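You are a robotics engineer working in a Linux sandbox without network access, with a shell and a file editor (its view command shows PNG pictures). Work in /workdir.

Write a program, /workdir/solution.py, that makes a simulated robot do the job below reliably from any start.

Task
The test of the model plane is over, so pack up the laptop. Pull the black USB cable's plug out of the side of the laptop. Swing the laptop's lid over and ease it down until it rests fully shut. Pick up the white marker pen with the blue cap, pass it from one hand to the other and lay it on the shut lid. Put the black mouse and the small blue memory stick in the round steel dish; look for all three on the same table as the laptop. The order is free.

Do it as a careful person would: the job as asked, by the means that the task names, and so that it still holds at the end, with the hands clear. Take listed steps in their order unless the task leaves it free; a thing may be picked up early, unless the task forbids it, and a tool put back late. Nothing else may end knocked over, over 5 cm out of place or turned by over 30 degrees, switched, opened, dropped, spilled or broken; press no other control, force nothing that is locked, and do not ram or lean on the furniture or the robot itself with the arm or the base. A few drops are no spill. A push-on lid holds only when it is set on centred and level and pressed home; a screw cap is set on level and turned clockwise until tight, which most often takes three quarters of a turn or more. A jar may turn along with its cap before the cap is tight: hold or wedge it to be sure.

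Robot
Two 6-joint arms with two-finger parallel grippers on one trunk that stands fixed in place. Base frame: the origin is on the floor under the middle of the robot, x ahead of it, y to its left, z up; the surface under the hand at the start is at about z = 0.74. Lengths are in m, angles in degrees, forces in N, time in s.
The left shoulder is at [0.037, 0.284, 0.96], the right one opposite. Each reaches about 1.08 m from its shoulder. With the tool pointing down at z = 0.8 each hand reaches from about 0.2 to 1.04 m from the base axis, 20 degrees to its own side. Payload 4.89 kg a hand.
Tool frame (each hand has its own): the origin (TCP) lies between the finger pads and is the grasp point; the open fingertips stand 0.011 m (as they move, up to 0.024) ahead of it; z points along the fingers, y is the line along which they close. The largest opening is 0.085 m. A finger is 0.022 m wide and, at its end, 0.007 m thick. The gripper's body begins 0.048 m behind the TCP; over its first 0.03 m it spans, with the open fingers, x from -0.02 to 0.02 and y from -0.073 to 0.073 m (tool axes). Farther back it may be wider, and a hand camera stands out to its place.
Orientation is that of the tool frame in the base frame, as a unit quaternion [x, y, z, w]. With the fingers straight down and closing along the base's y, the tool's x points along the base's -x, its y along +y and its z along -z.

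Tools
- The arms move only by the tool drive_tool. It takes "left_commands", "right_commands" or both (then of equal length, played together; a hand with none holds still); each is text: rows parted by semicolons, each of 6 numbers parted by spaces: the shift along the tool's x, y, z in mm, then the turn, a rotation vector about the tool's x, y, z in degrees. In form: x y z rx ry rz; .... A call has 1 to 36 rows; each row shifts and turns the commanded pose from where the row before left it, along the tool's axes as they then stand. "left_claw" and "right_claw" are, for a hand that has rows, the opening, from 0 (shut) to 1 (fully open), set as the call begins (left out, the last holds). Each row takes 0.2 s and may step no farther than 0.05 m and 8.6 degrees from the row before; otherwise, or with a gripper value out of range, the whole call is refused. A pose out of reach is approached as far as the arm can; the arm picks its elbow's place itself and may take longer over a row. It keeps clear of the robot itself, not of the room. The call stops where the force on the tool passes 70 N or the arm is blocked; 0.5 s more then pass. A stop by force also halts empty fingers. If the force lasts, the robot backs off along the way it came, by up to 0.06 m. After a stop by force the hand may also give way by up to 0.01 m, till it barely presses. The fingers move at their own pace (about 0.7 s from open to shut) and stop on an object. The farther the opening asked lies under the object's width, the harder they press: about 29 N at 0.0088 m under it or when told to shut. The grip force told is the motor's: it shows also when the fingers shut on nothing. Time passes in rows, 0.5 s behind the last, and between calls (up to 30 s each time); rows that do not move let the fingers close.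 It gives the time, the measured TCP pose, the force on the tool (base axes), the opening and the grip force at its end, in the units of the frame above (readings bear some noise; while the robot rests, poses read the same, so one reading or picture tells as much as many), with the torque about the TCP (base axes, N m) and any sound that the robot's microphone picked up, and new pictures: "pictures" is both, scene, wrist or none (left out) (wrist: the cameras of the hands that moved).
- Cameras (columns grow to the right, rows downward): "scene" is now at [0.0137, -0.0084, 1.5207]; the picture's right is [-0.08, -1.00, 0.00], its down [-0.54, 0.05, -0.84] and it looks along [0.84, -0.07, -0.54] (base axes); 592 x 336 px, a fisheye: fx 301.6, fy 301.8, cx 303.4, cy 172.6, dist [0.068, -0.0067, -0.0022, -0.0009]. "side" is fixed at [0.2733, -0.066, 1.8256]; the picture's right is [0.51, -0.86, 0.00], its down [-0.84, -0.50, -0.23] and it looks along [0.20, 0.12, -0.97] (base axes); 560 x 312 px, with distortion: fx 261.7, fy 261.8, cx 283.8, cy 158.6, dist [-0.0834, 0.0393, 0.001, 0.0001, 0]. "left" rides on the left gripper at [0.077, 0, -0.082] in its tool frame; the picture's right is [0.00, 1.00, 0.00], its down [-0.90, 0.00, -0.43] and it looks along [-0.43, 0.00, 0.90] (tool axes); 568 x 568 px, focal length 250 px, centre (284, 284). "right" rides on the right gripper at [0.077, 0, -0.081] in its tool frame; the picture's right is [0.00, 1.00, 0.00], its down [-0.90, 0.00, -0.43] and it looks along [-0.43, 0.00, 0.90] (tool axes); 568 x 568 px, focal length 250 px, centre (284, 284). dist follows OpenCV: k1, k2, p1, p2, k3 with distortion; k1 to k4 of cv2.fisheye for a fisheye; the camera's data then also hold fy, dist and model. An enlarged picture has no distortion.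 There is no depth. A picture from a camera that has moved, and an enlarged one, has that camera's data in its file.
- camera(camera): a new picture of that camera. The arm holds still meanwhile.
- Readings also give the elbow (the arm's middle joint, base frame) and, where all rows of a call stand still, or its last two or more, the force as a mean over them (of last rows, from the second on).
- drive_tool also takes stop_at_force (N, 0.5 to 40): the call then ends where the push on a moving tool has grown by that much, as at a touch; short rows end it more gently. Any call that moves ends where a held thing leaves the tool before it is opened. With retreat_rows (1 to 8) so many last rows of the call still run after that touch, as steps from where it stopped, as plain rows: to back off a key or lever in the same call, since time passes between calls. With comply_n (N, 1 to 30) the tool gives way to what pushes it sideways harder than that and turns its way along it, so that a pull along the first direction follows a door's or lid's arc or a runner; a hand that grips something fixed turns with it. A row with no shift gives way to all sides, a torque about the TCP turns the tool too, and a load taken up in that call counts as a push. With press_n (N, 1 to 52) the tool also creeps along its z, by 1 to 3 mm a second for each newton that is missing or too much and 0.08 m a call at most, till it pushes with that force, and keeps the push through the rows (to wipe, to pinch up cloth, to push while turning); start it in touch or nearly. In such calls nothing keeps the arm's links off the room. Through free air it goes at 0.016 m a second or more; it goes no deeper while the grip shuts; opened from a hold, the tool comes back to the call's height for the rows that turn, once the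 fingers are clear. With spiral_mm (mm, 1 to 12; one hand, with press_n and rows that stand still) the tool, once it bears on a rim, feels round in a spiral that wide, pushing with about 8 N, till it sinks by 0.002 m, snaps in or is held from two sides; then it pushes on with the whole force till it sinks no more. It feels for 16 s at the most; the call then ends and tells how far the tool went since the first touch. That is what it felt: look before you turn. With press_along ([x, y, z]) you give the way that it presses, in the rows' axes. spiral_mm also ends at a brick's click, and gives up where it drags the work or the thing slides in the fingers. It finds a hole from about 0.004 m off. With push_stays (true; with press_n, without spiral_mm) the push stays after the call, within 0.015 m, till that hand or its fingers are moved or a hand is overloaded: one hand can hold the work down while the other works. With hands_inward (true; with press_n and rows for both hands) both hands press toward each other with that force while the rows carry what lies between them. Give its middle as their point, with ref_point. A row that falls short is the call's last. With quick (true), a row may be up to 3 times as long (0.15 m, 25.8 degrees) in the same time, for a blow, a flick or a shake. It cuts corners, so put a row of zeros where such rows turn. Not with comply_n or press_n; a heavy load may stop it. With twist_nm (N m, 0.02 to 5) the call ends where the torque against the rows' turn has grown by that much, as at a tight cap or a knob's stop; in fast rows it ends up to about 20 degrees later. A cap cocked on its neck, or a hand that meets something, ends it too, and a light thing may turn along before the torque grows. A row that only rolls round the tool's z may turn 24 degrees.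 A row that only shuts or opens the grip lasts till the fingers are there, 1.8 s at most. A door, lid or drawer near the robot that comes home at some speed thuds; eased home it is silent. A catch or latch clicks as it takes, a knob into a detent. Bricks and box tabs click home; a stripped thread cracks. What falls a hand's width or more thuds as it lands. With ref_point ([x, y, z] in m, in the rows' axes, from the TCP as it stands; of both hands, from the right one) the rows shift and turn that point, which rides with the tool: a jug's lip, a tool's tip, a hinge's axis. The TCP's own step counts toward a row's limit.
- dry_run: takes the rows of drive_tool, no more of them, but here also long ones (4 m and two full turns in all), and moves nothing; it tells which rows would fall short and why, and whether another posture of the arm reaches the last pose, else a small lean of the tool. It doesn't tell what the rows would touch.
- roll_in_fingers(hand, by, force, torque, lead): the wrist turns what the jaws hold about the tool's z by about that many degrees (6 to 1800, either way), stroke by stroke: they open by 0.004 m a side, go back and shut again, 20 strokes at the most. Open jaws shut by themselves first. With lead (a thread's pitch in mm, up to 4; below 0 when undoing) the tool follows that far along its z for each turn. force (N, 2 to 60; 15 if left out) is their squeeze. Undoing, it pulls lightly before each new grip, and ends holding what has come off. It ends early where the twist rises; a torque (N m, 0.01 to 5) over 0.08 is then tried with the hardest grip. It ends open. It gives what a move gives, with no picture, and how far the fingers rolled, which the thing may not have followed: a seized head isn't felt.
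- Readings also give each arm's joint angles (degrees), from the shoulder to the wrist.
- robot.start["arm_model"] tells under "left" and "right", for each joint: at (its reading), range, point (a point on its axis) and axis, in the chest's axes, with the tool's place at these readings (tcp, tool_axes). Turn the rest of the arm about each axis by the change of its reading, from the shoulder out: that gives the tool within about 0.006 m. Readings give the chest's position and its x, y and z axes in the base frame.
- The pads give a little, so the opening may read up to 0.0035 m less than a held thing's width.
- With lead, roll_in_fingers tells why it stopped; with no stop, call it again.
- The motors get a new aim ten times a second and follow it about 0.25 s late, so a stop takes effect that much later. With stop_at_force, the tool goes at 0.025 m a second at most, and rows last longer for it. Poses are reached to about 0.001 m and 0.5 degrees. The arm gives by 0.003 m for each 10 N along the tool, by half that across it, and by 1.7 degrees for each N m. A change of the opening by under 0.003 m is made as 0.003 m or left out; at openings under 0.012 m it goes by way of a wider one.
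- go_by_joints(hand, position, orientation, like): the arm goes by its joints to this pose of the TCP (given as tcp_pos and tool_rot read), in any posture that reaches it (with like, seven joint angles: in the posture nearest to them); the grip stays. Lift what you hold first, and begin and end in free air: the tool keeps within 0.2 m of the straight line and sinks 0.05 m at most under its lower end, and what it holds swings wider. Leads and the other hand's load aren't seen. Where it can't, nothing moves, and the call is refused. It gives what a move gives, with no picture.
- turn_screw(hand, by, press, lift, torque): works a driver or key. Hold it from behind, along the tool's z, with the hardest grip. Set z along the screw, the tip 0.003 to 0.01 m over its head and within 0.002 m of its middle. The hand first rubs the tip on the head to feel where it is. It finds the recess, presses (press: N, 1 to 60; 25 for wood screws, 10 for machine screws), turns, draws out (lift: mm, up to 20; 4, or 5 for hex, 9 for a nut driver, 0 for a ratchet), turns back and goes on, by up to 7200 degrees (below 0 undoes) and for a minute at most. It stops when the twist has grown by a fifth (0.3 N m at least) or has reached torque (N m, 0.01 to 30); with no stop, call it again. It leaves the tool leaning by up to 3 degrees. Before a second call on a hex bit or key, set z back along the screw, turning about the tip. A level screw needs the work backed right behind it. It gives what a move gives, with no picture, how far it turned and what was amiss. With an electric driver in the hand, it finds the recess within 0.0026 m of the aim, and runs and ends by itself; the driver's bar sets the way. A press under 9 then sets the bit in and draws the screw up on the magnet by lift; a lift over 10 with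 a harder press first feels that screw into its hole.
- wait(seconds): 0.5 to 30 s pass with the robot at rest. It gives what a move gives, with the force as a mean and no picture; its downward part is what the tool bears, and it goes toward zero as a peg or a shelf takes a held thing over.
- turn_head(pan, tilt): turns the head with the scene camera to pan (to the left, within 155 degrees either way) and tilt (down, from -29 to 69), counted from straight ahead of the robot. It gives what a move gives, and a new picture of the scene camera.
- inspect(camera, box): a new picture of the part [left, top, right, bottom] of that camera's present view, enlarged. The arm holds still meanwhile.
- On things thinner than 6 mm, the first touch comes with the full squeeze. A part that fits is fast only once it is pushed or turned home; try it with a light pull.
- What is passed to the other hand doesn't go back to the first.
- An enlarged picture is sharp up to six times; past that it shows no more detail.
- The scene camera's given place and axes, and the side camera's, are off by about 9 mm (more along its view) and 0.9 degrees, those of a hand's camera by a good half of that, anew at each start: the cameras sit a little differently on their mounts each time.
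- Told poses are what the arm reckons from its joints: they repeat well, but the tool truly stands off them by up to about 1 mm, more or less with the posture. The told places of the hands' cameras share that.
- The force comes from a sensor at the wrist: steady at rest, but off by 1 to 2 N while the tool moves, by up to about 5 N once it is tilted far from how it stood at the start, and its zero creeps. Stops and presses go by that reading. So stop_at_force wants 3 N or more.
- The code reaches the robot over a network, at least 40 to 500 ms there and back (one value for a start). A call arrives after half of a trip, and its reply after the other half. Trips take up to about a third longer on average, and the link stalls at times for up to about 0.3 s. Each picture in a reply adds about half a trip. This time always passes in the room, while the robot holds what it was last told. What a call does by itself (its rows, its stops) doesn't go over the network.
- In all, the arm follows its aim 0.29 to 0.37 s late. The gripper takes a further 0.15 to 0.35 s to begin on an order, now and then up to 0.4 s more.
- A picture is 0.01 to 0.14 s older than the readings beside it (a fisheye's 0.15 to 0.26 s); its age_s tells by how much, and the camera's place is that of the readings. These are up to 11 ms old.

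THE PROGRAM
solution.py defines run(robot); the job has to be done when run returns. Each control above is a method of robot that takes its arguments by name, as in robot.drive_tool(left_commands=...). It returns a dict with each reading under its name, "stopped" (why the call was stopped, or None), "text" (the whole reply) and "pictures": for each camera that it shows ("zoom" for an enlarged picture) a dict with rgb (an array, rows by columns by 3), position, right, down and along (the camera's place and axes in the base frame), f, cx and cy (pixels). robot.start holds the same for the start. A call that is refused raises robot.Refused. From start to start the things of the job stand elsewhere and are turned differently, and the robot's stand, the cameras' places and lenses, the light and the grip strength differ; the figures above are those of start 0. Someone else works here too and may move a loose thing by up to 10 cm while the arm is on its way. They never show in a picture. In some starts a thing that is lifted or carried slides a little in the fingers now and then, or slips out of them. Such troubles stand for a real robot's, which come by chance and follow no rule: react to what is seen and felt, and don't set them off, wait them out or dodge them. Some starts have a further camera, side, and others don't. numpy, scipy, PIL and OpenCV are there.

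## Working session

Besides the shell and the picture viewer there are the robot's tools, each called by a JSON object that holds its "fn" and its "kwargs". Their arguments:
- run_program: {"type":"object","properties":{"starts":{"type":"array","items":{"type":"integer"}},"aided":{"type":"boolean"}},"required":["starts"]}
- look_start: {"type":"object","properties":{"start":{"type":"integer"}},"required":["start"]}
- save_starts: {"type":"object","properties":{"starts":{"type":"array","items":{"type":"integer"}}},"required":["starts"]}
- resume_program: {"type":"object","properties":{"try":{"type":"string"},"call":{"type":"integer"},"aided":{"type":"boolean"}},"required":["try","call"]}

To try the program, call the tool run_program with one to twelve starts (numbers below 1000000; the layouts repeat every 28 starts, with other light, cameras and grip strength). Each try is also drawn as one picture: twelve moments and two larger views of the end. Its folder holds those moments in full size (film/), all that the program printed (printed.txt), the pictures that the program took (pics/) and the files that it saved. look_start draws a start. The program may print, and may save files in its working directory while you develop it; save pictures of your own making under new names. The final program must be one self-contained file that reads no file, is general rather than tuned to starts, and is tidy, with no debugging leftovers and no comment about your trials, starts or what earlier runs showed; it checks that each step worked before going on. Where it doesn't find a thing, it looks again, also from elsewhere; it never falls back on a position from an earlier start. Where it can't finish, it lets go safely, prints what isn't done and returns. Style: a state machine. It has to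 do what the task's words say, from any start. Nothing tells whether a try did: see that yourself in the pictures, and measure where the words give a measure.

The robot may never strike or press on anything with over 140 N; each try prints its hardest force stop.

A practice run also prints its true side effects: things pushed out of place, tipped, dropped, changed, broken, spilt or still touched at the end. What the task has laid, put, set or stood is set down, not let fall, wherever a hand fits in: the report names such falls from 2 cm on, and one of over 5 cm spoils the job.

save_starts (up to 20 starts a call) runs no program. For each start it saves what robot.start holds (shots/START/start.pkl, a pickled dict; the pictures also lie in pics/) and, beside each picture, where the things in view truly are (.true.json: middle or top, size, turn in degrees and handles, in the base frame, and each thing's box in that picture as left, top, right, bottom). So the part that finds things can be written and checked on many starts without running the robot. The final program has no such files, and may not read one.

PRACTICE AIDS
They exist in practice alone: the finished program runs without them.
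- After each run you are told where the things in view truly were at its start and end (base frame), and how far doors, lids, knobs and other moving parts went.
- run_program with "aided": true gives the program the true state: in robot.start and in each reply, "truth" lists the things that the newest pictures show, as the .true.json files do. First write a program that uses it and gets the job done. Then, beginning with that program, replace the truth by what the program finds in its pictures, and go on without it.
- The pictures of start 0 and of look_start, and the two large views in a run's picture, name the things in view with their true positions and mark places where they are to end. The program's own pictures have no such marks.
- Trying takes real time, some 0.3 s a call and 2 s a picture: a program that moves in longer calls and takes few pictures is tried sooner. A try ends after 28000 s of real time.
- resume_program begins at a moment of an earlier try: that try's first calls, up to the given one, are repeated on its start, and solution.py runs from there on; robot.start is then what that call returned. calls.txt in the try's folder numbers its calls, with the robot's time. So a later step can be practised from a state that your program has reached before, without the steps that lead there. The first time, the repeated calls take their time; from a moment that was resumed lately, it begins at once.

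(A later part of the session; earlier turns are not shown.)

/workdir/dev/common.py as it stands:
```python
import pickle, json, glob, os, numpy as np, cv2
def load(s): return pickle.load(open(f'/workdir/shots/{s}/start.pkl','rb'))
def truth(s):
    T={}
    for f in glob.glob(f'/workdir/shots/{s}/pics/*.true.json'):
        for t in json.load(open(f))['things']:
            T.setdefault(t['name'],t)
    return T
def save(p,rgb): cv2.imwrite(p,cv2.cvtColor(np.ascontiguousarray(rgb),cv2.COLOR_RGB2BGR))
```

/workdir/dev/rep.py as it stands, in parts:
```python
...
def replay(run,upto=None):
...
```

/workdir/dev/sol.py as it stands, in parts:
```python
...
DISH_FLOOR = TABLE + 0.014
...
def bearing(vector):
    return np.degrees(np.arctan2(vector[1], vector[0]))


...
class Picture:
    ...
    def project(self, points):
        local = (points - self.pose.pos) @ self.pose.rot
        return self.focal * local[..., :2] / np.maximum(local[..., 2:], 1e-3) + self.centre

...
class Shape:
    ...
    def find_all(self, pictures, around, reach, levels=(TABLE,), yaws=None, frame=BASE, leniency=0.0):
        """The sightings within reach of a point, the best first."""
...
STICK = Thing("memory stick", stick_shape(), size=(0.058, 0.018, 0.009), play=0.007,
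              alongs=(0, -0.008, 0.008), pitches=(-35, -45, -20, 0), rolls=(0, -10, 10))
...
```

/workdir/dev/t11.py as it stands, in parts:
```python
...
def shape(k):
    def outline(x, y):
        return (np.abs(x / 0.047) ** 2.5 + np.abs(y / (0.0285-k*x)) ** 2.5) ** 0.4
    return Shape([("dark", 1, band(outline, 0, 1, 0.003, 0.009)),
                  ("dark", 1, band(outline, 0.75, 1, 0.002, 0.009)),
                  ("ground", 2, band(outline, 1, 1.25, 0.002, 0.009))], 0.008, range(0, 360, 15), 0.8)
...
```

```bash
cd /workdir/dev && cat p1_geometry.py p2_vision.py
```

```text
"""Pack up the laptop: shut the lid, stow stick and mouse in the dish, unplug, pass the marker onto the lid.

Everything is found with the hand cameras. Before a pick, the hand takes a ring of pictures; these calibrate
its camera and give a height map of the surroundings, against which the grasp and the way out are planned.
Lengths are in metres and angles in degrees, in the robot's base frame unless said otherwise.
"""

import itertools
from collections import Counter, defaultdict, namedtuple
from enum import Enum, auto
from functools import lru_cache

import cv2
import numpy as np
from scipy import ndimage
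from scipy.optimize import least_squares
from scipy.spatial import KDTree
from scipy.spatial.distance import cdist
from scipy.spatial.transform import Rotation

TABLE = 0.74
LID_TOP = TABLE + 0.0225
DISH_FLOOR = TABLE + 0.014
DISH_RIM = TABLE + 0.042
DISH_ROOM = 0.061                       # radius of the dish's floor
DISH_GLARE = (0.15, 0.15, 0.2)          # the space in which reflections in the steel pass for edges
LAPTOP_HALF = (0.11, 0.16)              # front to back, side to side
HINGE = np.array([0.107, 0.0, 0.018])   # from the table under the laptop's middle, in its axes
LID_LENGTH = 0.215
PLUG_LENGTH = 0.02                      # of the body by which it is held
WOOD_TINT = np.array([0.0, -0.15, -0.48])   # logarithms of the table's red, green and blue, relative to its red

FULL_OPENING = 0.085
CAMERA = np.array([0.077, 0.0, -0.082])
FREE_HEIGHT = TABLE + 0.22              # above this, a hand clears all but the open lid
STEEP_ROLL = 10                         # rolled farther, the upper finger barely gets round a thin thing
UP = np.array([0.0, 0.0, 1.0])
POINTING_DOWN = np.diag([-1.0, 1.0, -1.0])


class Setback(Exception):
    """A step did not work out; its chore is taken up afresh."""


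# ---------------------------------------------------------------- geometry

class Pose:
    """A place and an orientation."""

    def __init__(self, pos=(0, 0, 0), rot=np.eye(3)):
        self.pos, self.rot = np.asarray(pos, float), np.asarray(rot, float)

    def __matmul__(self, other):
        return Pose(self.apply(other.pos), self.rot @ other.rot)

    def apply(self, points):
        return np.asarray(points) @ self.rot.T + self.pos

    def inverse(self):
        return Pose(-self.pos @ self.rot, self.rot.T)

    def shifted(self, shift):
        return Pose(self.pos + shift, self.rot)

    def at_height(self, z):
        return Pose([self.pos[0], self.pos[1], z], self.rot)

    def rotation_vector(self):
        return Rotation.from_matrix(self.rot).as_rotvec()


BASE = Pose()


def unit(vector):
    return vector / max(np.linalg.norm(vector), 1e-9)


def rotation(vector):
    return Rotation.from_rotvec(vector).as_matrix()


def turn(axis, angle):
    return rotation(np.radians(angle) * np.asarray(axis, float))


def heading(yaw):
    return np.array([np.cos(np.radians(yaw)), np.sin(np.radians(yaw)), 0.0])


def bearing(vector):
    return np.degrees(np.arctan2(vector[1], vector[0]))


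def apart(a, b):
    """Distance as seen from above."""
    return np.hypot(a[0] - b[0], a[1] - b[1])


def tool_axes(yaw=0.0, pitch=0.0, roll=0.0):
    """Fingers down; pitch points them along the heading, away from the camera, and roll to its left."""
    return Rotation.from_euler("ZXY", [yaw, roll, -pitch], degrees=True).as_matrix() @ POINTING_DOWN


def swing(direction):
    """The rotation vector that takes straight down into this direction."""
    return unit(np.cross(-UP, direction)) * np.arccos(np.clip(-unit(direction)[2], -1, 1))


def ramp(value, low, high):
    return np.clip((value - low) / (high - low), 0, 1)


# ---------------------------------------------------------------- the gripper's shape

def tip_lead(opening):
    """How far the fingertips stand ahead of the TCP."""
    return np.sqrt(0.0575 ** 2 - (opening / 2 - 0.0057) ** 2) - 0.033


def bar(start, end, radius, half_breadth):
    """Balls (x, y, z, radius) that fill a link between two (y, z) points."""
    along = np.linspace(start, end, int(np.hypot(*np.subtract(end, start)) / radius) + 2)
    across = np.linspace(radius - half_breadth, half_breadth - radius, int(2 * half_breadth / radius) - 1)
    return [(x, y, z, radius) for x in across for y, z in along]


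@lru_cache(maxsize=64)
def gripper_parts(opening):
    """Pads, linkage, body and camera, each as balls in the tool frame."""
    gap, tip, share = opening / 2, tip_lead(opening), opening / FULL_OPENING
    knuckle = gap + 0.0255, tip - 0.051
    elbow = 0.055 + 0.011 * share - 0.004 * share ** 2, -0.0635 - 0.024 * share
    pad = np.array(bar((gap + 0.004, tip - 0.004), (gap + 0.004, tip - 0.036), 0.004, 0.011))
    links = np.array(bar((gap + 0.008, tip - 0.028), knuckle, 0.006, 0.0135)
                     + bar(knuckle, elbow, 0.006, 0.0135)
                     + bar(elbow, (0.031, -0.0835), 0.006, 0.0135)
                     + bar((gap + 0.0075, tip - 0.0445), (0.013, -0.0775), 0.006, 0.0195))
    body = [(0, y, -0.09, 0.028) for y in (-0.016, 0, 0.016)]
    body += [(0, 0, z, 0.04) for z in np.arange(-0.11, -0.2, -0.015)]
    camera = [(0.045, 0, -0.1, 0.02), (0.062, 0, -0.098, 0.02), (0.08, 0, -0.092, 0.024)]
    mirror = [1, -1, 1, 1]
    return [np.vstack([pad, pad * mirror]), np.vstack([links, links * mirror]), np.array(body), np.array(camera)]


def placed(balls, pose):
    return np.column_stack([pose.apply(balls[:, :3]), balls[:, 3]])


# ---------------------------------------------------------------- pictures

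def white_balance(rgb):
    """The gains for red, green and blue that give the table, the warmest large area in view, the colour of wood."""
    pixels = np.log(cv2.blur(rgb, (5, 5))[::3, ::3].reshape(-1, 3) + 5.0)
    tints = (pixels - pixels[:, :1])[(pixels[:, 1] > np.log(70)) & (pixels[:, 0] < np.log(255))]
    tints = tints[np.abs(tints[:, 1] - tints[:, 2] / 3) < 0.14]
    gains = np.exp(WOOD_TINT - np.median(tints[tints[:, 2] < np.percentile(tints[:, 2], 10) + 0.15], axis=0))
    return (gains / gains.min()).astype(np.float32)


class Picture:
    """A hand camera's picture, with its colours sorted and the robot's own parts masked."""

    def __init__(self, data, gains, mount, in_the_way):
        self.rgb, self.focal = data["rgb"], data["f"]
        self.centre = np.array([data["cx"], data["cy"]]) - 0.5
        self.told = Pose(data["position"], np.column_stack([data["right"], data["down"], data["along"]]))
        self.remount(np.zeros(6) if mount is None else mount)
        self.clear = self.mask(in_the_way, 18 if mount is None else 5)
        self.colours = self.sort_colours(gains)

    def remount(self, mount):
        """Correct the told place by a shift and a rotation vector in the camera's axes."""
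        self.pose = self.told @ Pose(mount[:3], rotation(mount[3:]))

    def project(self, points):
        local = (points - self.pose.pos) @ self.pose.rot
        return self.focal * local[..., :2] / np.maximum(local[..., 2:], 1e-3) + self.centre

    def rays(self, pixels):
        rays = np.column_stack([(pixels - self.centre) / self.focal, np.ones(len(pixels))]) @ self.pose.rot.T
        return rays / np.linalg.norm(rays, axis=1, keepdims=True)

    def mask(self, balls, margin):
        clear = np.full(self.rgb.shape[:2], 255, np.uint8)
        clear[int(0.82 * len(clear)):] = 0
        offsets = balls[:, :3] - self.pose.pos
        for pixel, offset, radius in zip(self.project(balls[:, :3]), offsets, balls[:, 3]):
            depth = offset @ self.pose.rot[:, 2]
            if depth > 2 * radius:
                size = self.focal * radius * np.linalg.norm(offset) / depth ** 2 + margin
                cv2.circle(clear, tuple(int(v) for v in pixel), int(size), 0, -1)
        return clear

    def sort_colours(self, gains):
        """For each kind of surface, how much each pixel looks like it; the table sets the scale of brightness."""
        smooth = cv2.GaussianBlur(np.float32(self.rgb), (0, 0), 0.6)
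        red, green, blue = cv2.split(np.minimum((smooth + 5) * gains, 260))
        warm = np.maximum(np.log(blue / red) / WOOD_TINT[2], np.log(blue / green) / (WOOD_TINT[2] - WOOD_TINT[1]))
        woody = ramp(warm, 0.35, 0.75) * ramp(np.abs(np.log(green / red) - WOOD_TINT[1]), 0.33, 0.2)
        table = (self.clear > 0) & (woody > 0.9) & (green > 70)
        table_light = np.median(green[table]) if table.mean() > 0.02 else 185
        light = green / table_light
        dark = ramp(light, 0.42, 0.26)
        greenish = (green - red) / np.maximum(blue - red, 1)
        bluish = (ramp(np.log(blue / red), 0.15, 0.4) * ramp(np.abs(greenish - 0.28), 0.3, 0.18)
                  * ramp(blue / table_light, 0.25, 0.4))
        spread = np.log(np.maximum.reduce([red, green, blue]) / np.minimum.reduce([red, green, blue]))
        grey = ramp(spread, 0.5, 0.3) * ramp(warm, 0.75, 0.35) * (1 - dark)
        wood = woody * (1 - dark)
        kinds = {"dark": dark, "wood": wood, "blue": bluish, "grey": grey, "white": grey * ramp(light, 0.5, 0.8),
                 "ground": np.minimum(wood + grey, 1)}
        return {name: np.dstack([np.uint8(amount * self.clear), self.clear]) for name, amount in kinds.items()}

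    def sample(self, kind, points):
        """For each row of points: how many of them show this kind of surface, and how many are in view."""
        pixels = np.float32(self.project(points))
        amount, seen = cv2.remap(self.colours[kind.split()[-1]], pixels, None, cv2.INTER_LINEAR).sum(1).T / 255
        return seen - amount if kind.startswith("not ") else amount, seen


def corner_features(picture):
    grey = cv2.cvtColor(picture.rgb, cv2.COLOR_RGB2GRAY)
    enlarged = cv2.resize(grey, None, fx=1.5, fy=1.5, interpolation=cv2.INTER_CUBIC)
    sift = cv2.SIFT_create(2500, contrastThreshold=0.02, enable_precise_upscale=True)
    corners, looks = sift.detectAndCompute(enlarged, cv2.resize(picture.clear, None, fx=1.5, fy=1.5))
    if len(corners) < 2:
        raise Setback("a picture shows nothing")
    return (np.array([corner.pt for corner in corners]) + 0.5) / 1.5 - 0.5, np.sqrt(looks / looks.sum(1, keepdims=True))


def cross_rays(first, first_pixels, second, second_pixels):
    """For matched pixels: the height at which their rays pass each other, and their miss in pixels."""
    a, b = first.rays(first_pixels), second.rays(second_pixels)
    normal, base = np.cross(a, b), second.pose.pos - first.pose.pos
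    square = np.maximum((normal ** 2).sum(1), 1e-9)
    along_a, along_b = [(np.cross(base, other) * normal).sum(1) / square for other in (b, a)]
    miss = normal @ base / np.sqrt(square) / np.hypot(along_a, along_b) * first.focal
    return first.pose.pos[2] + along_a * a[:, 2], miss


def calibrate(pictures):
    """How the camera truly sits on its mount: the correction that makes the rays to matched features meet."""
    matches = []
    for (first, (pixels_a, looks_a)), (second, (pixels_b, looks_b)) in itertools.combinations(
            [(picture, corner_features(picture)) for picture in pictures], 2):
        unlike = np.sqrt(np.maximum(2 - 2 * looks_a @ looks_b.T, 0))
        partner, (best, next_best) = unlike.argmin(1), np.partition(unlike, 1, axis=1)[:, :2].T
        sure = (best < 0.8 * next_best) & (unlike.argmin(0)[partner] == np.arange(len(partner)))
        a, b = pixels_a[sure], pixels_b[partner[sure]]
        height, miss = cross_rays(first, a, second, b)
        fair = (np.abs(miss) < 14) & (height > TABLE - 0.06) & (height < FREE_HEIGHT)
        matches.append((first, a[fair], second, b[fair]))

    def misses(mount):
        for picture in pictures:
            picture.remount(mount)
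        return np.concatenate([cross_rays(*match)[1] for match in matches] + [mount[:3] * 60, mount[3:] * 30])

    mount = np.zeros(6)
    for tolerance in (2.0, 0.4):
        mount = least_squares(misses, mount, loss="cauchy", f_scale=tolerance, x_scale=0.005).x
    if (np.abs(misses(mount)) < 1).sum() < 150:
        raise Setback("too few features to calibrate the camera")
    return mount


# ---------------------------------------------------------------- finding things by their looks

class Sighting(Pose):
    """Where a shape was seen: on its support under its middle, turned by yaw."""

    def __init__(self, pos, yaw, score):
        super().__init__(pos, turn(UP, yaw))
        self.yaw, self.score = yaw, score


def region(inside, step, height, reach=0.2):
    """Grid points at a height, for which inside(x, y) holds."""
    line = (np.arange(-round(reach / step), round(reach / step)) + 0.5) * step
    x, y = np.meshgrid(line, line)
    keep = inside(x, y)
    return np.column_stack([x[keep], y[keep], np.full(keep.sum(), height)])


def box(back, front, half_width):
    """How far (x, y) lies outside a rectangle."""
    return lambda x, y: np.maximum(np.maximum(back - x, x - front), np.abs(y) - half_width)


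def band(outside, low, high, step, height):
    return region(lambda x, y: (outside(x, y) > low) & (outside(x, y) <= high), step, height)


class Shape:
    """A thing's looks, as parts: each a kind of surface, a weight, and points that show it."""

    def __init__(self, parts, grid, yaws, least):
        self.parts, self.grid, self.yaws, self.least = parts, grid, np.array(yaws, float), least
        self.radius = max(np.hypot(*points[:, :2].T).max() for _, _, points in parts)
        shuffle = np.random.default_rng(0).permutation
        self.sketch = [(kind, weight, shuffle(points)[:40]) for kind, weight, points in parts]

    @staticmethod
    def spread(points, places, frame):
        """The points for each of the places (x, y, z, yaw), which are given in the frame."""
        cos, sin = (f(np.radians(places[:, 3:])) for f in (np.cos, np.sin))
        x, y, z = points.T
        return frame.apply(np.stack([cos * x - sin * y + places[:, :1], sin * x + cos * y + places[:, 1:2],
                                     z + places[:, 2:3]], -1))

    def scores(self, parts, pictures, places, frame):
        """How well all parts agree with the pictures; the worst pictures are left out, as it may be hidden there."""
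        logs = np.zeros((len(pictures), len(places)))
        for kind, weight, points in parts:
            world = self.spread(points, places, frame)
            for row, picture in zip(logs, pictures):
                amount, seen = picture.sample(kind, world)
                row += weight * np.log(amount / np.maximum(seen, 0.35 * len(points)) + 0.05)
        each = np.exp(logs / sum(weight for _, weight, _ in parts)) - 0.05
        return np.sort(each, axis=0)[len(pictures) * 2 // 5:].mean(0)

    def seeds(self, pictures, around, reach, levels, yaws, frame):
        """The places to try; if there are very many, only those at which the first part's middle looks right."""
        kind, _, points = self.parts[0]
        anchor = points.mean(0)
        spots = np.vstack([region(lambda x, y: np.hypot(x, y) < reach, self.grid, level + anchor[2], reach)
                           for level in levels]) + [around[0], around[1], 0]
        if len(spots) * len(yaws) * len(pictures) > 40000:
            votes = sum(picture.sample(kind, frame.apply(spots)[:, None])[0] for picture in pictures)
            spots = spots[votes > 0.3 * len(pictures)]
        return np.vstack([np.column_stack([spots - turn(UP, yaw) @ anchor, np.full(len(spots), yaw)]) for yaw in yaws])

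    def refine(self, pictures, place, frame=BASE):
        """The best place near this one. More than two pictures also tell the height of the support."""
        steps = np.array([self.grid / 2, self.grid / 2, 0.003 * (len(pictures) > 2),
                          np.degrees(self.grid / 2 / self.radius) * (len(self.yaws) > 1)])
        moves = np.unique(np.array(list(itertools.product((-1, 0, 1), repeat=4))) * steps, axis=0)
        for _ in range(30):
            scores = self.scores(self.parts, pictures, place + moves, frame)
            move = moves[scores.argmax()]
            place = place + move
            if not move.any():
                moves = moves / 2
                if moves[:, 0].max() < 0.0002:
                    break
        return Sighting(place[:3], place[3], scores.max())

    def find_all(self, pictures, around, reach, levels=(TABLE,), yaws=None, frame=BASE, leniency=0.0):
        """The sightings within reach of a point, the best first."""
        least = self.least - leniency
        places = self.seeds(pictures, around, reach, levels, self.yaws if yaws is None else yaws, frame)
        if not len(places):
            return []
        rough = np.concatenate([self.scores(self.sketch, pictures, lot, frame)
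                                for lot in np.array_split(places, len(places) // 5000 + 1)])
        sightings = []
        while len(sightings) < 5 and rough.max() > 0.7 * least:
            shortlist = places[rough >= max(np.sort(rough)[-100:][0], 0.7 * least)]
            place = shortlist[self.scores(self.parts, pictures, shortlist, frame).argmax()]
            sightings.append(self.refine(pictures, place, frame))
            alike = np.cos(np.radians(places[:, 3] - place[3])) > 0
            rough[alike & (apart(places.T, place) < 0.8 * self.radius)] = 0
        return sorted((seen for seen in sightings if seen.score > least), key=lambda seen: -seen.score)

    def find(self, *where, **how):
        return next(iter(self.find_all(*where, **how)), None)


def stick_shape():
    body, z = box(-0.029, 0.016, 0.009), 0.005
    return Shape([("blue", 2, band(body, -1, 0, 0.0015, z)),
                  ("not blue", 2, band(body, 0, 0.007, 0.0015, z)),
                  ("not wood", 0.5, band(box(0.017, 0.028, 0.005), -1, 0, 0.0015, z))], 0.005, range(0, 360, 15), 0.66)


def mouse_shape():
    """x points to the buttons, toward which it narrows."""
    def outline(x, y):
        return (np.abs(x / 0.047) ** 2.5 + np.abs(y / (0.0285 - 0.05 * x)) ** 2.5) ** 0.4

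    return Shape([("dark", 1, band(outline, 0, 1, 0.003, 0.009)),
                  ("dark", 1, band(outline, 0.75, 1, 0.002, 0.009)),
                  ("ground", 2, band(outline, 1, 1.25, 0.002, 0.009))], 0.008, range(0, 360, 15), 0.8)


def marker_shape():
    cap, barrel, end, z = box(0.019, 0.0675, 0.009), box(-0.06, 0.019, 0.008), box(-0.0675, -0.06, 0.008), 0.009

    def beside(x, y):
        return (np.abs(y) > 0.009) & (np.abs(y) < 0.016) & (barrel(x, 0) < 0)

    def rounded(points):
        over_barrel = np.abs(points[:, 0]) < 0.0675
        return points + UP * (over_barrel * np.sqrt(np.maximum(0.008 ** 2 - points[:, 1] ** 2, 0)))[:, None]

    return Shape([("blue", 1, rounded(band(cap, -1, 0, 0.002, z))),
                  ("blue", 0.4, rounded(band(end, -1, 0, 0.0015, z))),
                  ("white", 1, rounded(band(barrel, -1, 0, 0.002, z))),
                  ("not blue", 1, rounded(band(lambda x, y: np.minimum(cap(x, y), end(x, y)), 0, 0.007, 0.002, z))),
                  ("not white", 0.3, region(beside, 0.002, z))], 0.005, range(0, 360, 5), 0.58)


def plug_shape():
    """The origin is the middle of its body; x points to the socket."""
    half, z = PLUG_LENGTH / 2, 0.009

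    def beside(x, y):
        return (box(-half - 0.006, half - 0.002, 0.016)(x, y) < 0) & (np.abs(y) > np.where(x > -half, 0.008, 0.006))

    return Shape([("dark", 2, band(box(-half, half, 0.008), -1, 0, 0.001, z)),
                  ("dark", 0.5, band(box(-half - 0.01, -half, 0.003), -1, 0, 0.001, z)),
                  ("not dark", 2, region(beside, 0.001, z))], 0.003, range(0, 360, 10), 0.7)


def dish_shape():
    z = DISH_RIM - TABLE
    return Shape([("not wood", 0.5, band(np.hypot, 0, 0.06, 0.008, z)),
                  ("not wood", 1, band(np.hypot, 0.064, 0.075, 0.003, z)),
                  ("grey", 0.5, band(np.hypot, 0.056, 0.074, 0.005, z)),
                  ("wood", 1.5, band(np.hypot, 0.075, 0.086, 0.003, z))], 0.008, [0], 0.78)


def laptop_shape(lid_angle):
    """The laptop with its lid shut (0), or open far enough to show its screen; x points to the hinge."""
    depth, width = LAPTOP_HALF
    outline = box(-depth, depth, width)
    z = 0.015 if lid_angle else LID_TOP - TABLE
    rim, surround = band(outline, -0.012, 0, 0.004, z), band(outline, 0, 0.012, 0.004, z)
    if not lid_angle:
        return Shape([("grey", 1, band(outline, -1, 0, 0.015, z)), ("grey", 1.5, rim),
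                      ("not grey", 1.2, surround[surround[:, 0] > -depth]),
                      ("not grey", 0.3, surround[surround[:, 0] < -depth])], 0.014, range(-40, 41, 5), 0.68)
    screen = box(-LID_LENGTH / 2, LID_LENGTH / 2, width)
    lid = Pose(HINGE, turn([0, 1, 0], lid_angle)) @ Pose([-LID_LENGTH / 2, 0, 0])
    around_screen = band(screen, 0, 0.015, 0.005, 0)
    return Shape([("grey", 1, band(box(-depth, -0.02, width), -1, 0, 0.012, z)), ("grey", 1, rim),
                  ("not grey", 1, surround[surround[:, 0] < depth - 0.02]),
                  ("dark", 2, lid.apply(band(screen, -1, 0, 0.015, 0))),
                  ("dark", 0.7, lid.apply(band(screen, -0.015, 0, 0.005, 0))),
                  ("not dark", 1, lid.apply(around_screen))], 0.014, range(-40, 41, 5), 0.6)


DISH = dish_shape()
LAPTOPS = {lid_angle: laptop_shape(lid_angle) for lid_angle in (110, 95, 125, 0)}


def laptop_in(picture, around, reach):
    """The laptop and its lid's angle, or None twice. It counts as shut only if no screen shows."""
    for lid_angle, shape in LAPTOPS.items():
        laptop = shape.find([picture], around, reach)
        if laptop:
            return laptop, lid_angle
    return None, None


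# ---------------------------------------------------------------- what stands in the way

class HeightMap:
    """The heights of the edges around a point, from pictures taken all round it. All under an edge counts as solid."""

    CELL, CELLS = 0.002, 240
    LEVELS = np.arange(TABLE - 0.009, TABLE + 0.18, 0.003)
    WITNESSES = 4           # pictures that must show an edge
    LEAST_CLUSTER = 60      # edge pixels; fewer are a chance match

    def __init__(self, pictures, middle):
        self.corner = np.array(middle[:2]) - self.CELL * self.CELLS / 2
        images = [np.dstack([16 * np.sqrt(cv2.GaussianBlur(picture.rgb.astype(np.float32), (0, 0), 0.7)),
                             picture.clear / np.float32(255)]) for picture in pictures]
        agreement = np.array([self.agreement(pictures, images, level) for level in self.LEVELS])
        edges = [self.edge_cells(picture, image, agreement) for picture, image in zip(pictures, images)]
        votes = np.zeros(agreement.shape, np.uint8)
        for cells in edges:
            marked = np.zeros_like(votes)
            marked[tuple(cells)] = 1
            votes += ndimage.maximum_filter(marked, 3)
        cells = np.hstack(edges)
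        cluster = ndimage.label(votes >= self.WITNESSES, np.ones((3, 3, 3)))[0][tuple(cells)]
        level, row, column = cells[:, (cluster > 0) & (np.bincount(cluster)[cluster] >= self.LEAST_CLUSTER)]
        self.heights = np.full((self.CELLS, self.CELLS), TABLE)
        np.maximum.at(self.heights, (row, column), self.LEVELS[level])

    def agreement(self, pictures, images, level):
        """How alike the pictures' gradients are when all are laid onto the plane at this level."""
        total = own = count = 0
        for picture, image in zip(pictures, images):
            lens = np.array([[picture.focal, 0, picture.centre[0]], [0, picture.focal, picture.centre[1]], [0, 0, 1]])
            plane = np.column_stack([[0, self.CELL, 0], [self.CELL, 0, 0], [*self.corner, level] - picture.pose.pos])
            flat = cv2.warpPerspective(image, lens @ picture.pose.rot.T @ plane, (self.CELLS, self.CELLS),
                                       flags=cv2.INTER_LINEAR | cv2.WARP_INVERSE_MAP)
            seen = cv2.erode((flat[..., 3] > 0.99).astype(np.float32), np.ones((5, 5)))
            slope = np.dstack([cv2.Sobel(flat[..., :3], -1, *order, scale=1 / 8) for order in ((1, 0), (0, 1))])
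            energy = np.einsum("ijk,ijk->ij", slope, slope)
            gain = seen / np.sqrt(cv2.GaussianBlur(energy, (0, 0), 2) + 25)
            total, own, count = total + slope * gain[..., None], own + energy * gain ** 2, count + seen
        shared = cv2.GaussianBlur(np.einsum("ijk,ijk->ij", total, total) - own, (0, 0), 1.2)
        return shared / np.maximum(count * (count - 1), 16) * (count >= self.WITNESSES)

    def edge_cells(self, picture, image, agreement):
        """For each edge pixel, the cell (level, row, column) on its ray where the pictures agree best."""
        edges = cv2.Canny(np.uint8(image[..., :3].clip(0, 255)), 22, 45, L2gradient=True) & picture.clear
        rays = picture.rays(np.argwhere(edges)[:, ::-1])
        rays = rays[rays[:, 2] < -0.45]
        run = (self.LEVELS - picture.pose.pos[2]) / rays[:, 2:]
        rows, columns = [(picture.pose.pos[k] + rays[:, k:k + 1] * run - self.corner[k]) / self.CELL for k in (0, 1)]
        track = np.array([np.broadcast_to(np.arange(len(self.LEVELS)), run.shape), rows, columns])
        along = ndimage.map_coordinates(agreement, track, order=1)
        level, best = along.argmax(1), along.max(1)
        wholly_inside = (track[1:].min((0, 2)) > 0) & (track[1:].max((0, 2)) < self.CELLS - 1)
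        good = (best > np.where(wholly_inside, 0.2, 0.45)) & (level < len(self.LEVELS) - 3)
        return np.rint(track[:, np.flatnonzero(good), level[good]]).astype(int)

    def obstacles(self, spared, size):
        """What else, besides the spared thing of this size, stands up from that thing's support."""
        spots = np.dstack([*np.indices(self.heights.shape) * self.CELL + self.corner[:, None, None], self.heights])
        extent = [size[0] / 2 + 0.006, size[1] / 2 + 0.006, size[2] + 0.015]
        within = (np.abs(spared.inverse().apply(spots)) < extent).all(-1)
        standing = ~within & (self.heights > spared.pos[2] + 0.004)
        tops = spots[standing]
        return Terrain(np.vstack([tops[tops[:, 2] - drop > TABLE] - drop * UP for drop in np.arange(0, 0.18, 0.003)]))


class Terrain:
    """Obstacles made of points."""

    def __init__(self, points):
        self.tree = KDTree(points)

    def room(self, balls):
        """How far the balls stay from the nearest obstacle; beyond 2 cm, it may count as infinite."""
        distances, _ = self.tree.query(balls[:, :3], distance_upper_bound=balls[:, 3].max() + 0.02)
        return np.min(distances - balls[:, 3])


class Body:
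    """An obstacle made of balls."""

    def __init__(self, balls):
        self.balls = balls

    def room(self, balls):
        return np.min(cdist(balls[:, :3], self.balls[:, :3]) - balls[:, 3:] - self.balls[:, 3])


def crowding(obstacles, parts, margin):
    """By how much the parts, taken together, come nearer to an obstacle than the margin."""
    return sum(max(margin - obstacle.room(balls), 0) for obstacle in obstacles for balls in parts)
```

```bash
cd /workdir/dev && cat > t35.py <<'E'
from rep import *
job,pics=replay(sys.argv[1])
ks=[int(k) for k in sys.argv[2:]]
ims=[]
for k in ks:
    p=pics[k]; c=p.project(np.array([*job.dish.pos[:2],DISH_FLOOR])).clip(80,488).astype(int)
    im=np.uint8((p.rgb/255)**0.7*255)[c[1]-80:c[1]+80,c[0]-80:c[0]+80]
    ims.append(cv2.resize(im,None,fx=2.5,fy=2.5,interpolation=cv2.INTER_CUBIC))
save('v/a.png',np.hstack(ims)); print(sorted(pics)); print({t.name:(p.pos.round(3),round(bearing(p.rot[:,0]))) for t,p in job.stowed.items()},job.dish.pos)
E
OWN=1 python3 t35.py 023_start228 73 105 111
```

```text
STOW: the memory stick slipped out of the right hand
The laptop is packed up.
[4, 12, 15, 17, 19, 21, 23, 25, 27, 29, 31, 33, 35, 37, 39, 41, 43, 45, 47, 49, 51, 53, 55, 57, 59, 61, 73, 75, 77, 79, 81, 83, 85, 87, 89, 91, 93, 95, 97, 99, 105, 111, 113, 115, 117, 119, 121, 123, 125, 127, 129, 131, 133, 135, 149, 151, 154, 156, 158, 160, 162, 164, 166, 168, 170, 172, 174, 176, 178, 180, 188, 202, 204, 206, 208, 210, 212]
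{'memory stick': (array([ 0.005, -0.017,  0.014]), 62), 'mouse': (array([-0.017,  0.012,  0.014]), 53)} [ 0.96628125 -0.0178125   0.74      ]
```

View /workdir/dev/v/a.png

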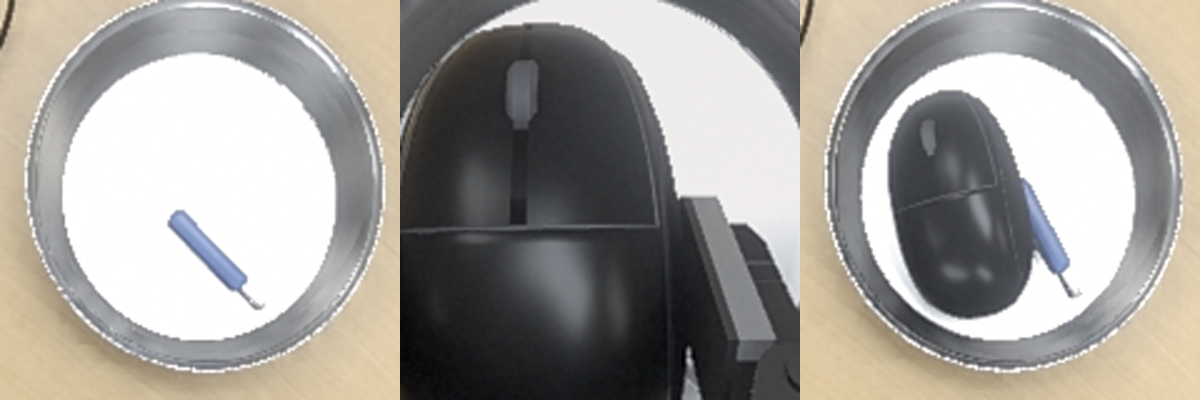

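```bash
cd /workdir/dev && cat n.sh; cat devtail.py; for r in ../runs/02[0-3]_start*; do b=$(basename $r); echo -n "$b "; ./n.sh $b | grep -A1 -E "^stow|  grip " | grep -E "grip| [lr] t" | awk '/grip/{g=$3} /p\[0\.[89]|p\[1\./{printf "[pitch %s %s %s %s %s] ", g,$4,$5,$6,$10}'; echo; done
```

```text
#!/bin/bash
# notes of a run, brief
grep -v "^   [0-9]* [lr] .*w0.08[45][0-9]  $" /workdir/runs/$1*/notes.txt | grep -v "^choose\|laptop \[" | sed 's/stopped in row \([0-9]*\) ([a-z]* hand): the force on the tool changed.*/touch/' | cut -c1-190


# ---- dev only
import pickle, time, traceback
class Spy:
    def __init__(s, robot): s.r=robot; s.start=robot.start; s.Refused=robot.Refused; s.log=[('start',{},robot.start)]; s.notes=[]
    def __getattr__(s, name):
        def call(**k):
            rep=getattr(s.r,name)(**k); keep=dict(rep)
            keep['pictures']={c:{**p,'rgb':cv2.imencode('.png',p['rgb'])[1]} for c,p in (rep.get('pictures') or {}).items()}
            s.log.append((name,k,keep))
            heard=[l for l in rep['text'].split('\n') if 'heard' in l]
            if heard: s.notes.append('   %d %s'%(len(s.log)-1,heard))
            if name=='drive_tool':
                h='left' if 'left_commands' in k else 'right'
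                s.notes.append('   %d %s t%.0f p%s F%s w%.4f %s %s'%(len(s.log)-1,h[0],rep['t'],rep[h+'_tcp_pos'],rep[h+'_ft_force'],rep[h+'_gripper_width'],'G' if 'stop_at_force' in k else '',(rep['stopped'] or '')[:160]))
            return rep
        return call
def run(robot):
    spy=Spy(robot); job=Job(spy); line=[]
    def wrap(name):
        f=getattr(job,name)
        def g():
            spy.notes.append('%s call %d'%(name,len(spy.log)-1))
            try: return f()
            except Setback as e: spy.notes.append('  SETBACK %s'%e); raise
            finally:
                if name in('search','survey') and job.seen: spy.notes.append('  seen %s %s %.0f s%.2f'%(job.chore.name,np.round(job.seen.pos,4),job.seen.yaw,job.seen.score))
                if name=='grasp' and job.hand.load: spy.notes.append('  grip %s'%(job.hand.load.grip[1:],))
                if name in('verify','stow','scout_dish'): spy.notes.append('  laptop %s %.1f s%.2f dish %s'%(np.round(job.laptop.pos,4),job.laptop.yaw,job.laptop.score,job.dish and np.round(job.dish.pos,4)))
        setattr(job,name,g)
    for st in State:
        if st is not State.DONE: wrap(st.name.lower())
    import sys
    orf=Shape.refine
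    def refine(sh,pics,place,*a):
        r=orf(sh,pics,place,*a)
        if sys._getframe(1).f_code.co_name=='close_look':
            spy.notes.append('  close look %s d%s yaw%.1f s%.2f/%.2f'%(job.chore.name,np.round(1000*job.seen.inverse().apply(r.pos)[:2],1),r.yaw-job.seen.yaw,r.score,job.seen.score))
        return r
    Shape.refine=refine
    try: job.run()
    finally:
        pickle.dump(spy.log,open('log.pkl','wb')); open('notes.txt','w').write('\n'.join(spy.notes)+'\n')
020_start189 [pitch -35, p[0.9607, -0.0439, 0.8294] w0.0179] [pitch -35, p[0.9221, -0.0077, 0.8252] w0.0573] 
020_start190 [pitch -35, p[0.9133, -0.0819, 0.8312] w0.0181] [pitch -35, p[0.9055, -0.0382, 0.8259] w0.0568] 
020_start206 [pitch -35, p[0.9698, -0.1514, 0.8293] w0.0180] [pitch -35, p[0.9483, -0.1047, 0.8253] w0.0572] 
020_start207 [pitch -35, p[0.9881, -0.0963, 0.8304] w0.0180] [pitch -35, p[0.982, -0.0545, 0.8274] w0.0569] 
020_start216 [pitch -35, p[0.9405, -0.0851, 0.8292] w0.0181] [pitch -35, p[0.9311, -0.0393, 0.8273] w0.0567] 
020_start221 [pitch -35, p[0.9903, -0.1232, 0.8339] w0.0180] [pitch -35, p[0.957, -0.0835, 0.831] w0.0572] 
020_start223 [pitch -35, p[1.0472, -0.141, 0.8309] w0.0180] [pitch -35, p[1.0237, -0.0956, 0.8259] w0.0571] 
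021_start208 [pitch -35, p[0.9376, -0.1124, 0.8308] w0.0182] [pitch -35, p[0.9097, 0.1049, 0.8274] w0.0568] 
021_start209 [pitch -35, p[0.934, -0.1429, 0.8297] w0.0180] [pitch -35, p[0.9795, 0.0466, 0.8258] w0.0572] 
021_start210 [pitch -35, p[1.0378, -0.0923, 0.8284] w0.0179] [pitch -35, p[0.9269, -0.028, 0.8308] w0.0572] 
021_start211 [pitch -35, p[0.9224, -0.1395, 0.8295] w0.0179] [pitch -35, p[1.0469, -0.0942, 0.8256] w0.0572] 
022_start212 [pitch -35, p[0.8616, -0.0956, 0.8311] w0.0179] [pitch -35, p[0.8494, -0.0534, 0.8258] w0.0573] 
022_start213 [pitch -35, p[1.0295, -0.0924, 0.8301] w0.0180] [pitch -35, p[1.0025, -0.0494, 0.8249] w0.0569] 
022_start214 [pitch -35, p[1.0158, -0.0805, 0.8305] w0.0181] [pitch -35, p[0.9811, -0.0405, 0.8253] w0.0573] 
022_start215 [pitch -35, p[0.9703, -0.1005, 0.8303] w0.0179] [pitch -35, p[0.9367, -0.0626, 0.826] w0.0573] 
022_start217 [pitch -35, p[0.9471, -0.0399, 0.8285] w0.0181] [pitch -35, p[0.9214, -0.0061, 0.8247] w0.0573] 
022_start218 [pitch -35, p[0.9152, -0.081, 0.8309] w0.0180] [pitch -35, p[0.9035, -0.0395, 0.8256] w0.0573] 
022_start219 [pitch -35, p[0.9692, -0.1013, 0.8302] w0.0180] [pitch -35, p[0.9367, -0.0638, 0.8265] w0.0571] 
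023_start220 [pitch -35, p[0.9604, -0.0927, 0.8293] w0.0180] [pitch -35, p[0.9517, -0.0448, 0.8274] w0.0568] 
023_start222 [pitch -35, p[1.0076, -0.0978, 0.8355] w0.0182] [pitch -35, p[0.9698, -0.0596, 0.8268] w0.0571] 
023_start224 [pitch -35, p[0.9067, -0.0942, 0.8305] w0.0180] [pitch -35, p[0.8973, -0.0521, 0.8257] w0.0573] 
023_start225 [pitch -35, p[0.9241, -0.0866, 0.8309] w0.0179] [pitch -35, p[0.9124, -0.0433, 0.8246] w0.0573] 
023_start226 [pitch -35, p[0.9361, -0.1455, 0.8298] w0.0180] [pitch -35, p[0.9142, -0.0952, 0.8256] w0.0572] 
023_start227 [pitch -35, p[0.9706, -0.1018, 0.8291] w0.0179] [pitch -35, p[0.9357, -0.0636, 0.8269] w0.0568] 
023_start228 [pitch -35, p[0.9249, -0.0366, 0.831] w0.0000] [pitch -35, p[0.9422, -0.0159, 0.8264] w0.0569] 
```

```bash
cd /workdir/dev && cat > t36.py <<'E'
from rep import *
job,pics=replay(sys.argv[1],76)
for k in (73,75):
    print(k,[(s.pos.round(3),round(s.yaw),round(s.score,2)) for s in STICK.shape.find_all([pics[k]],job.dish.pos,0.1,(DISH_FLOOR,),leniency=0.3)])
E
OWN=1 python3 t36.py 023_start228; grep -l "slipped\|sliding" ../runs/*/printed.txt | while read f; do echo "$f: $(grep -v '^The laptop' $f | tr '\n' '|' | cut -c1-260)"; done; cat build.py
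```

```text
STOW: the memory stick slipped out of the right hand
73 [(array([ 0.953, -0.028,  0.754]), 76, np.float64(0.67)), (array([ 0.95 , -0.04 ,  0.754]), 257, np.float64(0.67)), (array([ 0.95 , -0.04 ,  0.754]), 257, np.float64(0.67)), (array([ 0.95 , -0.04 ,  0.754]), 275, np.float64(0.67)), (array([ 0.951, -0.028,  0.754]), 94, np.float64(0.67))]
75 [(array([ 0.949, -0.04 ,  0.754]), 256, np.float64(0.67)), (array([ 0.949, -0.04 ,  0.754]), 256, np.float64(0.67)), (array([ 0.953, -0.028,  0.754]), 76, np.float64(0.67)), (array([ 0.951, -0.028,  0.754]), 94, np.float64(0.67)), (array([ 0.951, -0.038,  0.754]), 277, np.float64(0.67))]
../runs/007_start66/printed.txt: LIFT: the mouse slipped out of the right hand|LIFT: the marker slipped out of the left hand|
../runs/011_start153/printed.txt: HAND_OVER: the hands did not both get hold of the marker|LIFT: the marker slipped out of the left hand|
../runs/013_start167/printed.txt: LIFT: the mouse slipped out of the right hand|SEARCH: the memory stick is nowhere to be seen|SEARCH: the memory stick is nowhere to be seen|SEARCH: the memory stick is nowhere to be seen|SEARCH: the memory stick is nowhere to be seen|SEARCH: the memory stick i
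../runs/013_start177/printed.txt: LIFT: the mouse slipped out of the right hand|
../runs/014_start195/printed.txt: LIFT: the marker slipped out of the left hand|
../runs/015_start180/printed.txt: GRASP: the memory stick no longer lies where it was|STOW: the memory stick slipped out of the right hand|GRASP: the plug no longer lies where it was|GRASP: the plug no longer lies where it was|GRASP: the plug no longer lies where it was|GRASP: the plug no long
../runs/015_start181/printed.txt: STOW: the memory stick slipped out of the right hand|
../runs/016_start188/printed.txt: GRASP: the memory stick no longer lies where it was|LIFT: the mouse slipped out of the right hand|
../runs/021_start210/printed.txt: TEST dish belief off by [ 0.09998477 -0.00174524  0.        ]|LIFT: the mouse slipped out of the right hand|TEST dish belief off by [-0.07547096  0.0656059   0.        ]|
../runs/023_start225/printed.txt: LIFT: the marker slipped out of the left hand|
../runs/023_start228/printed.txt: STOW: the memory stick slipped out of the right hand|
import sys
parts=[open('/workdir/dev/'+f).read().strip('\n') for f in('p1_geometry.py','p2_vision.py','p3_hand.py','p4_job.py')]
src='\n\n\n'.join(parts)+'\n'
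open('/workdir/dev/sol.py','w').write(src)
if 'dev' in sys.argv: src+=open('/workdir/dev/devtail.py').read()
if len(sys.argv)>1: open('/workdir/solution.py','w').write(src)
```

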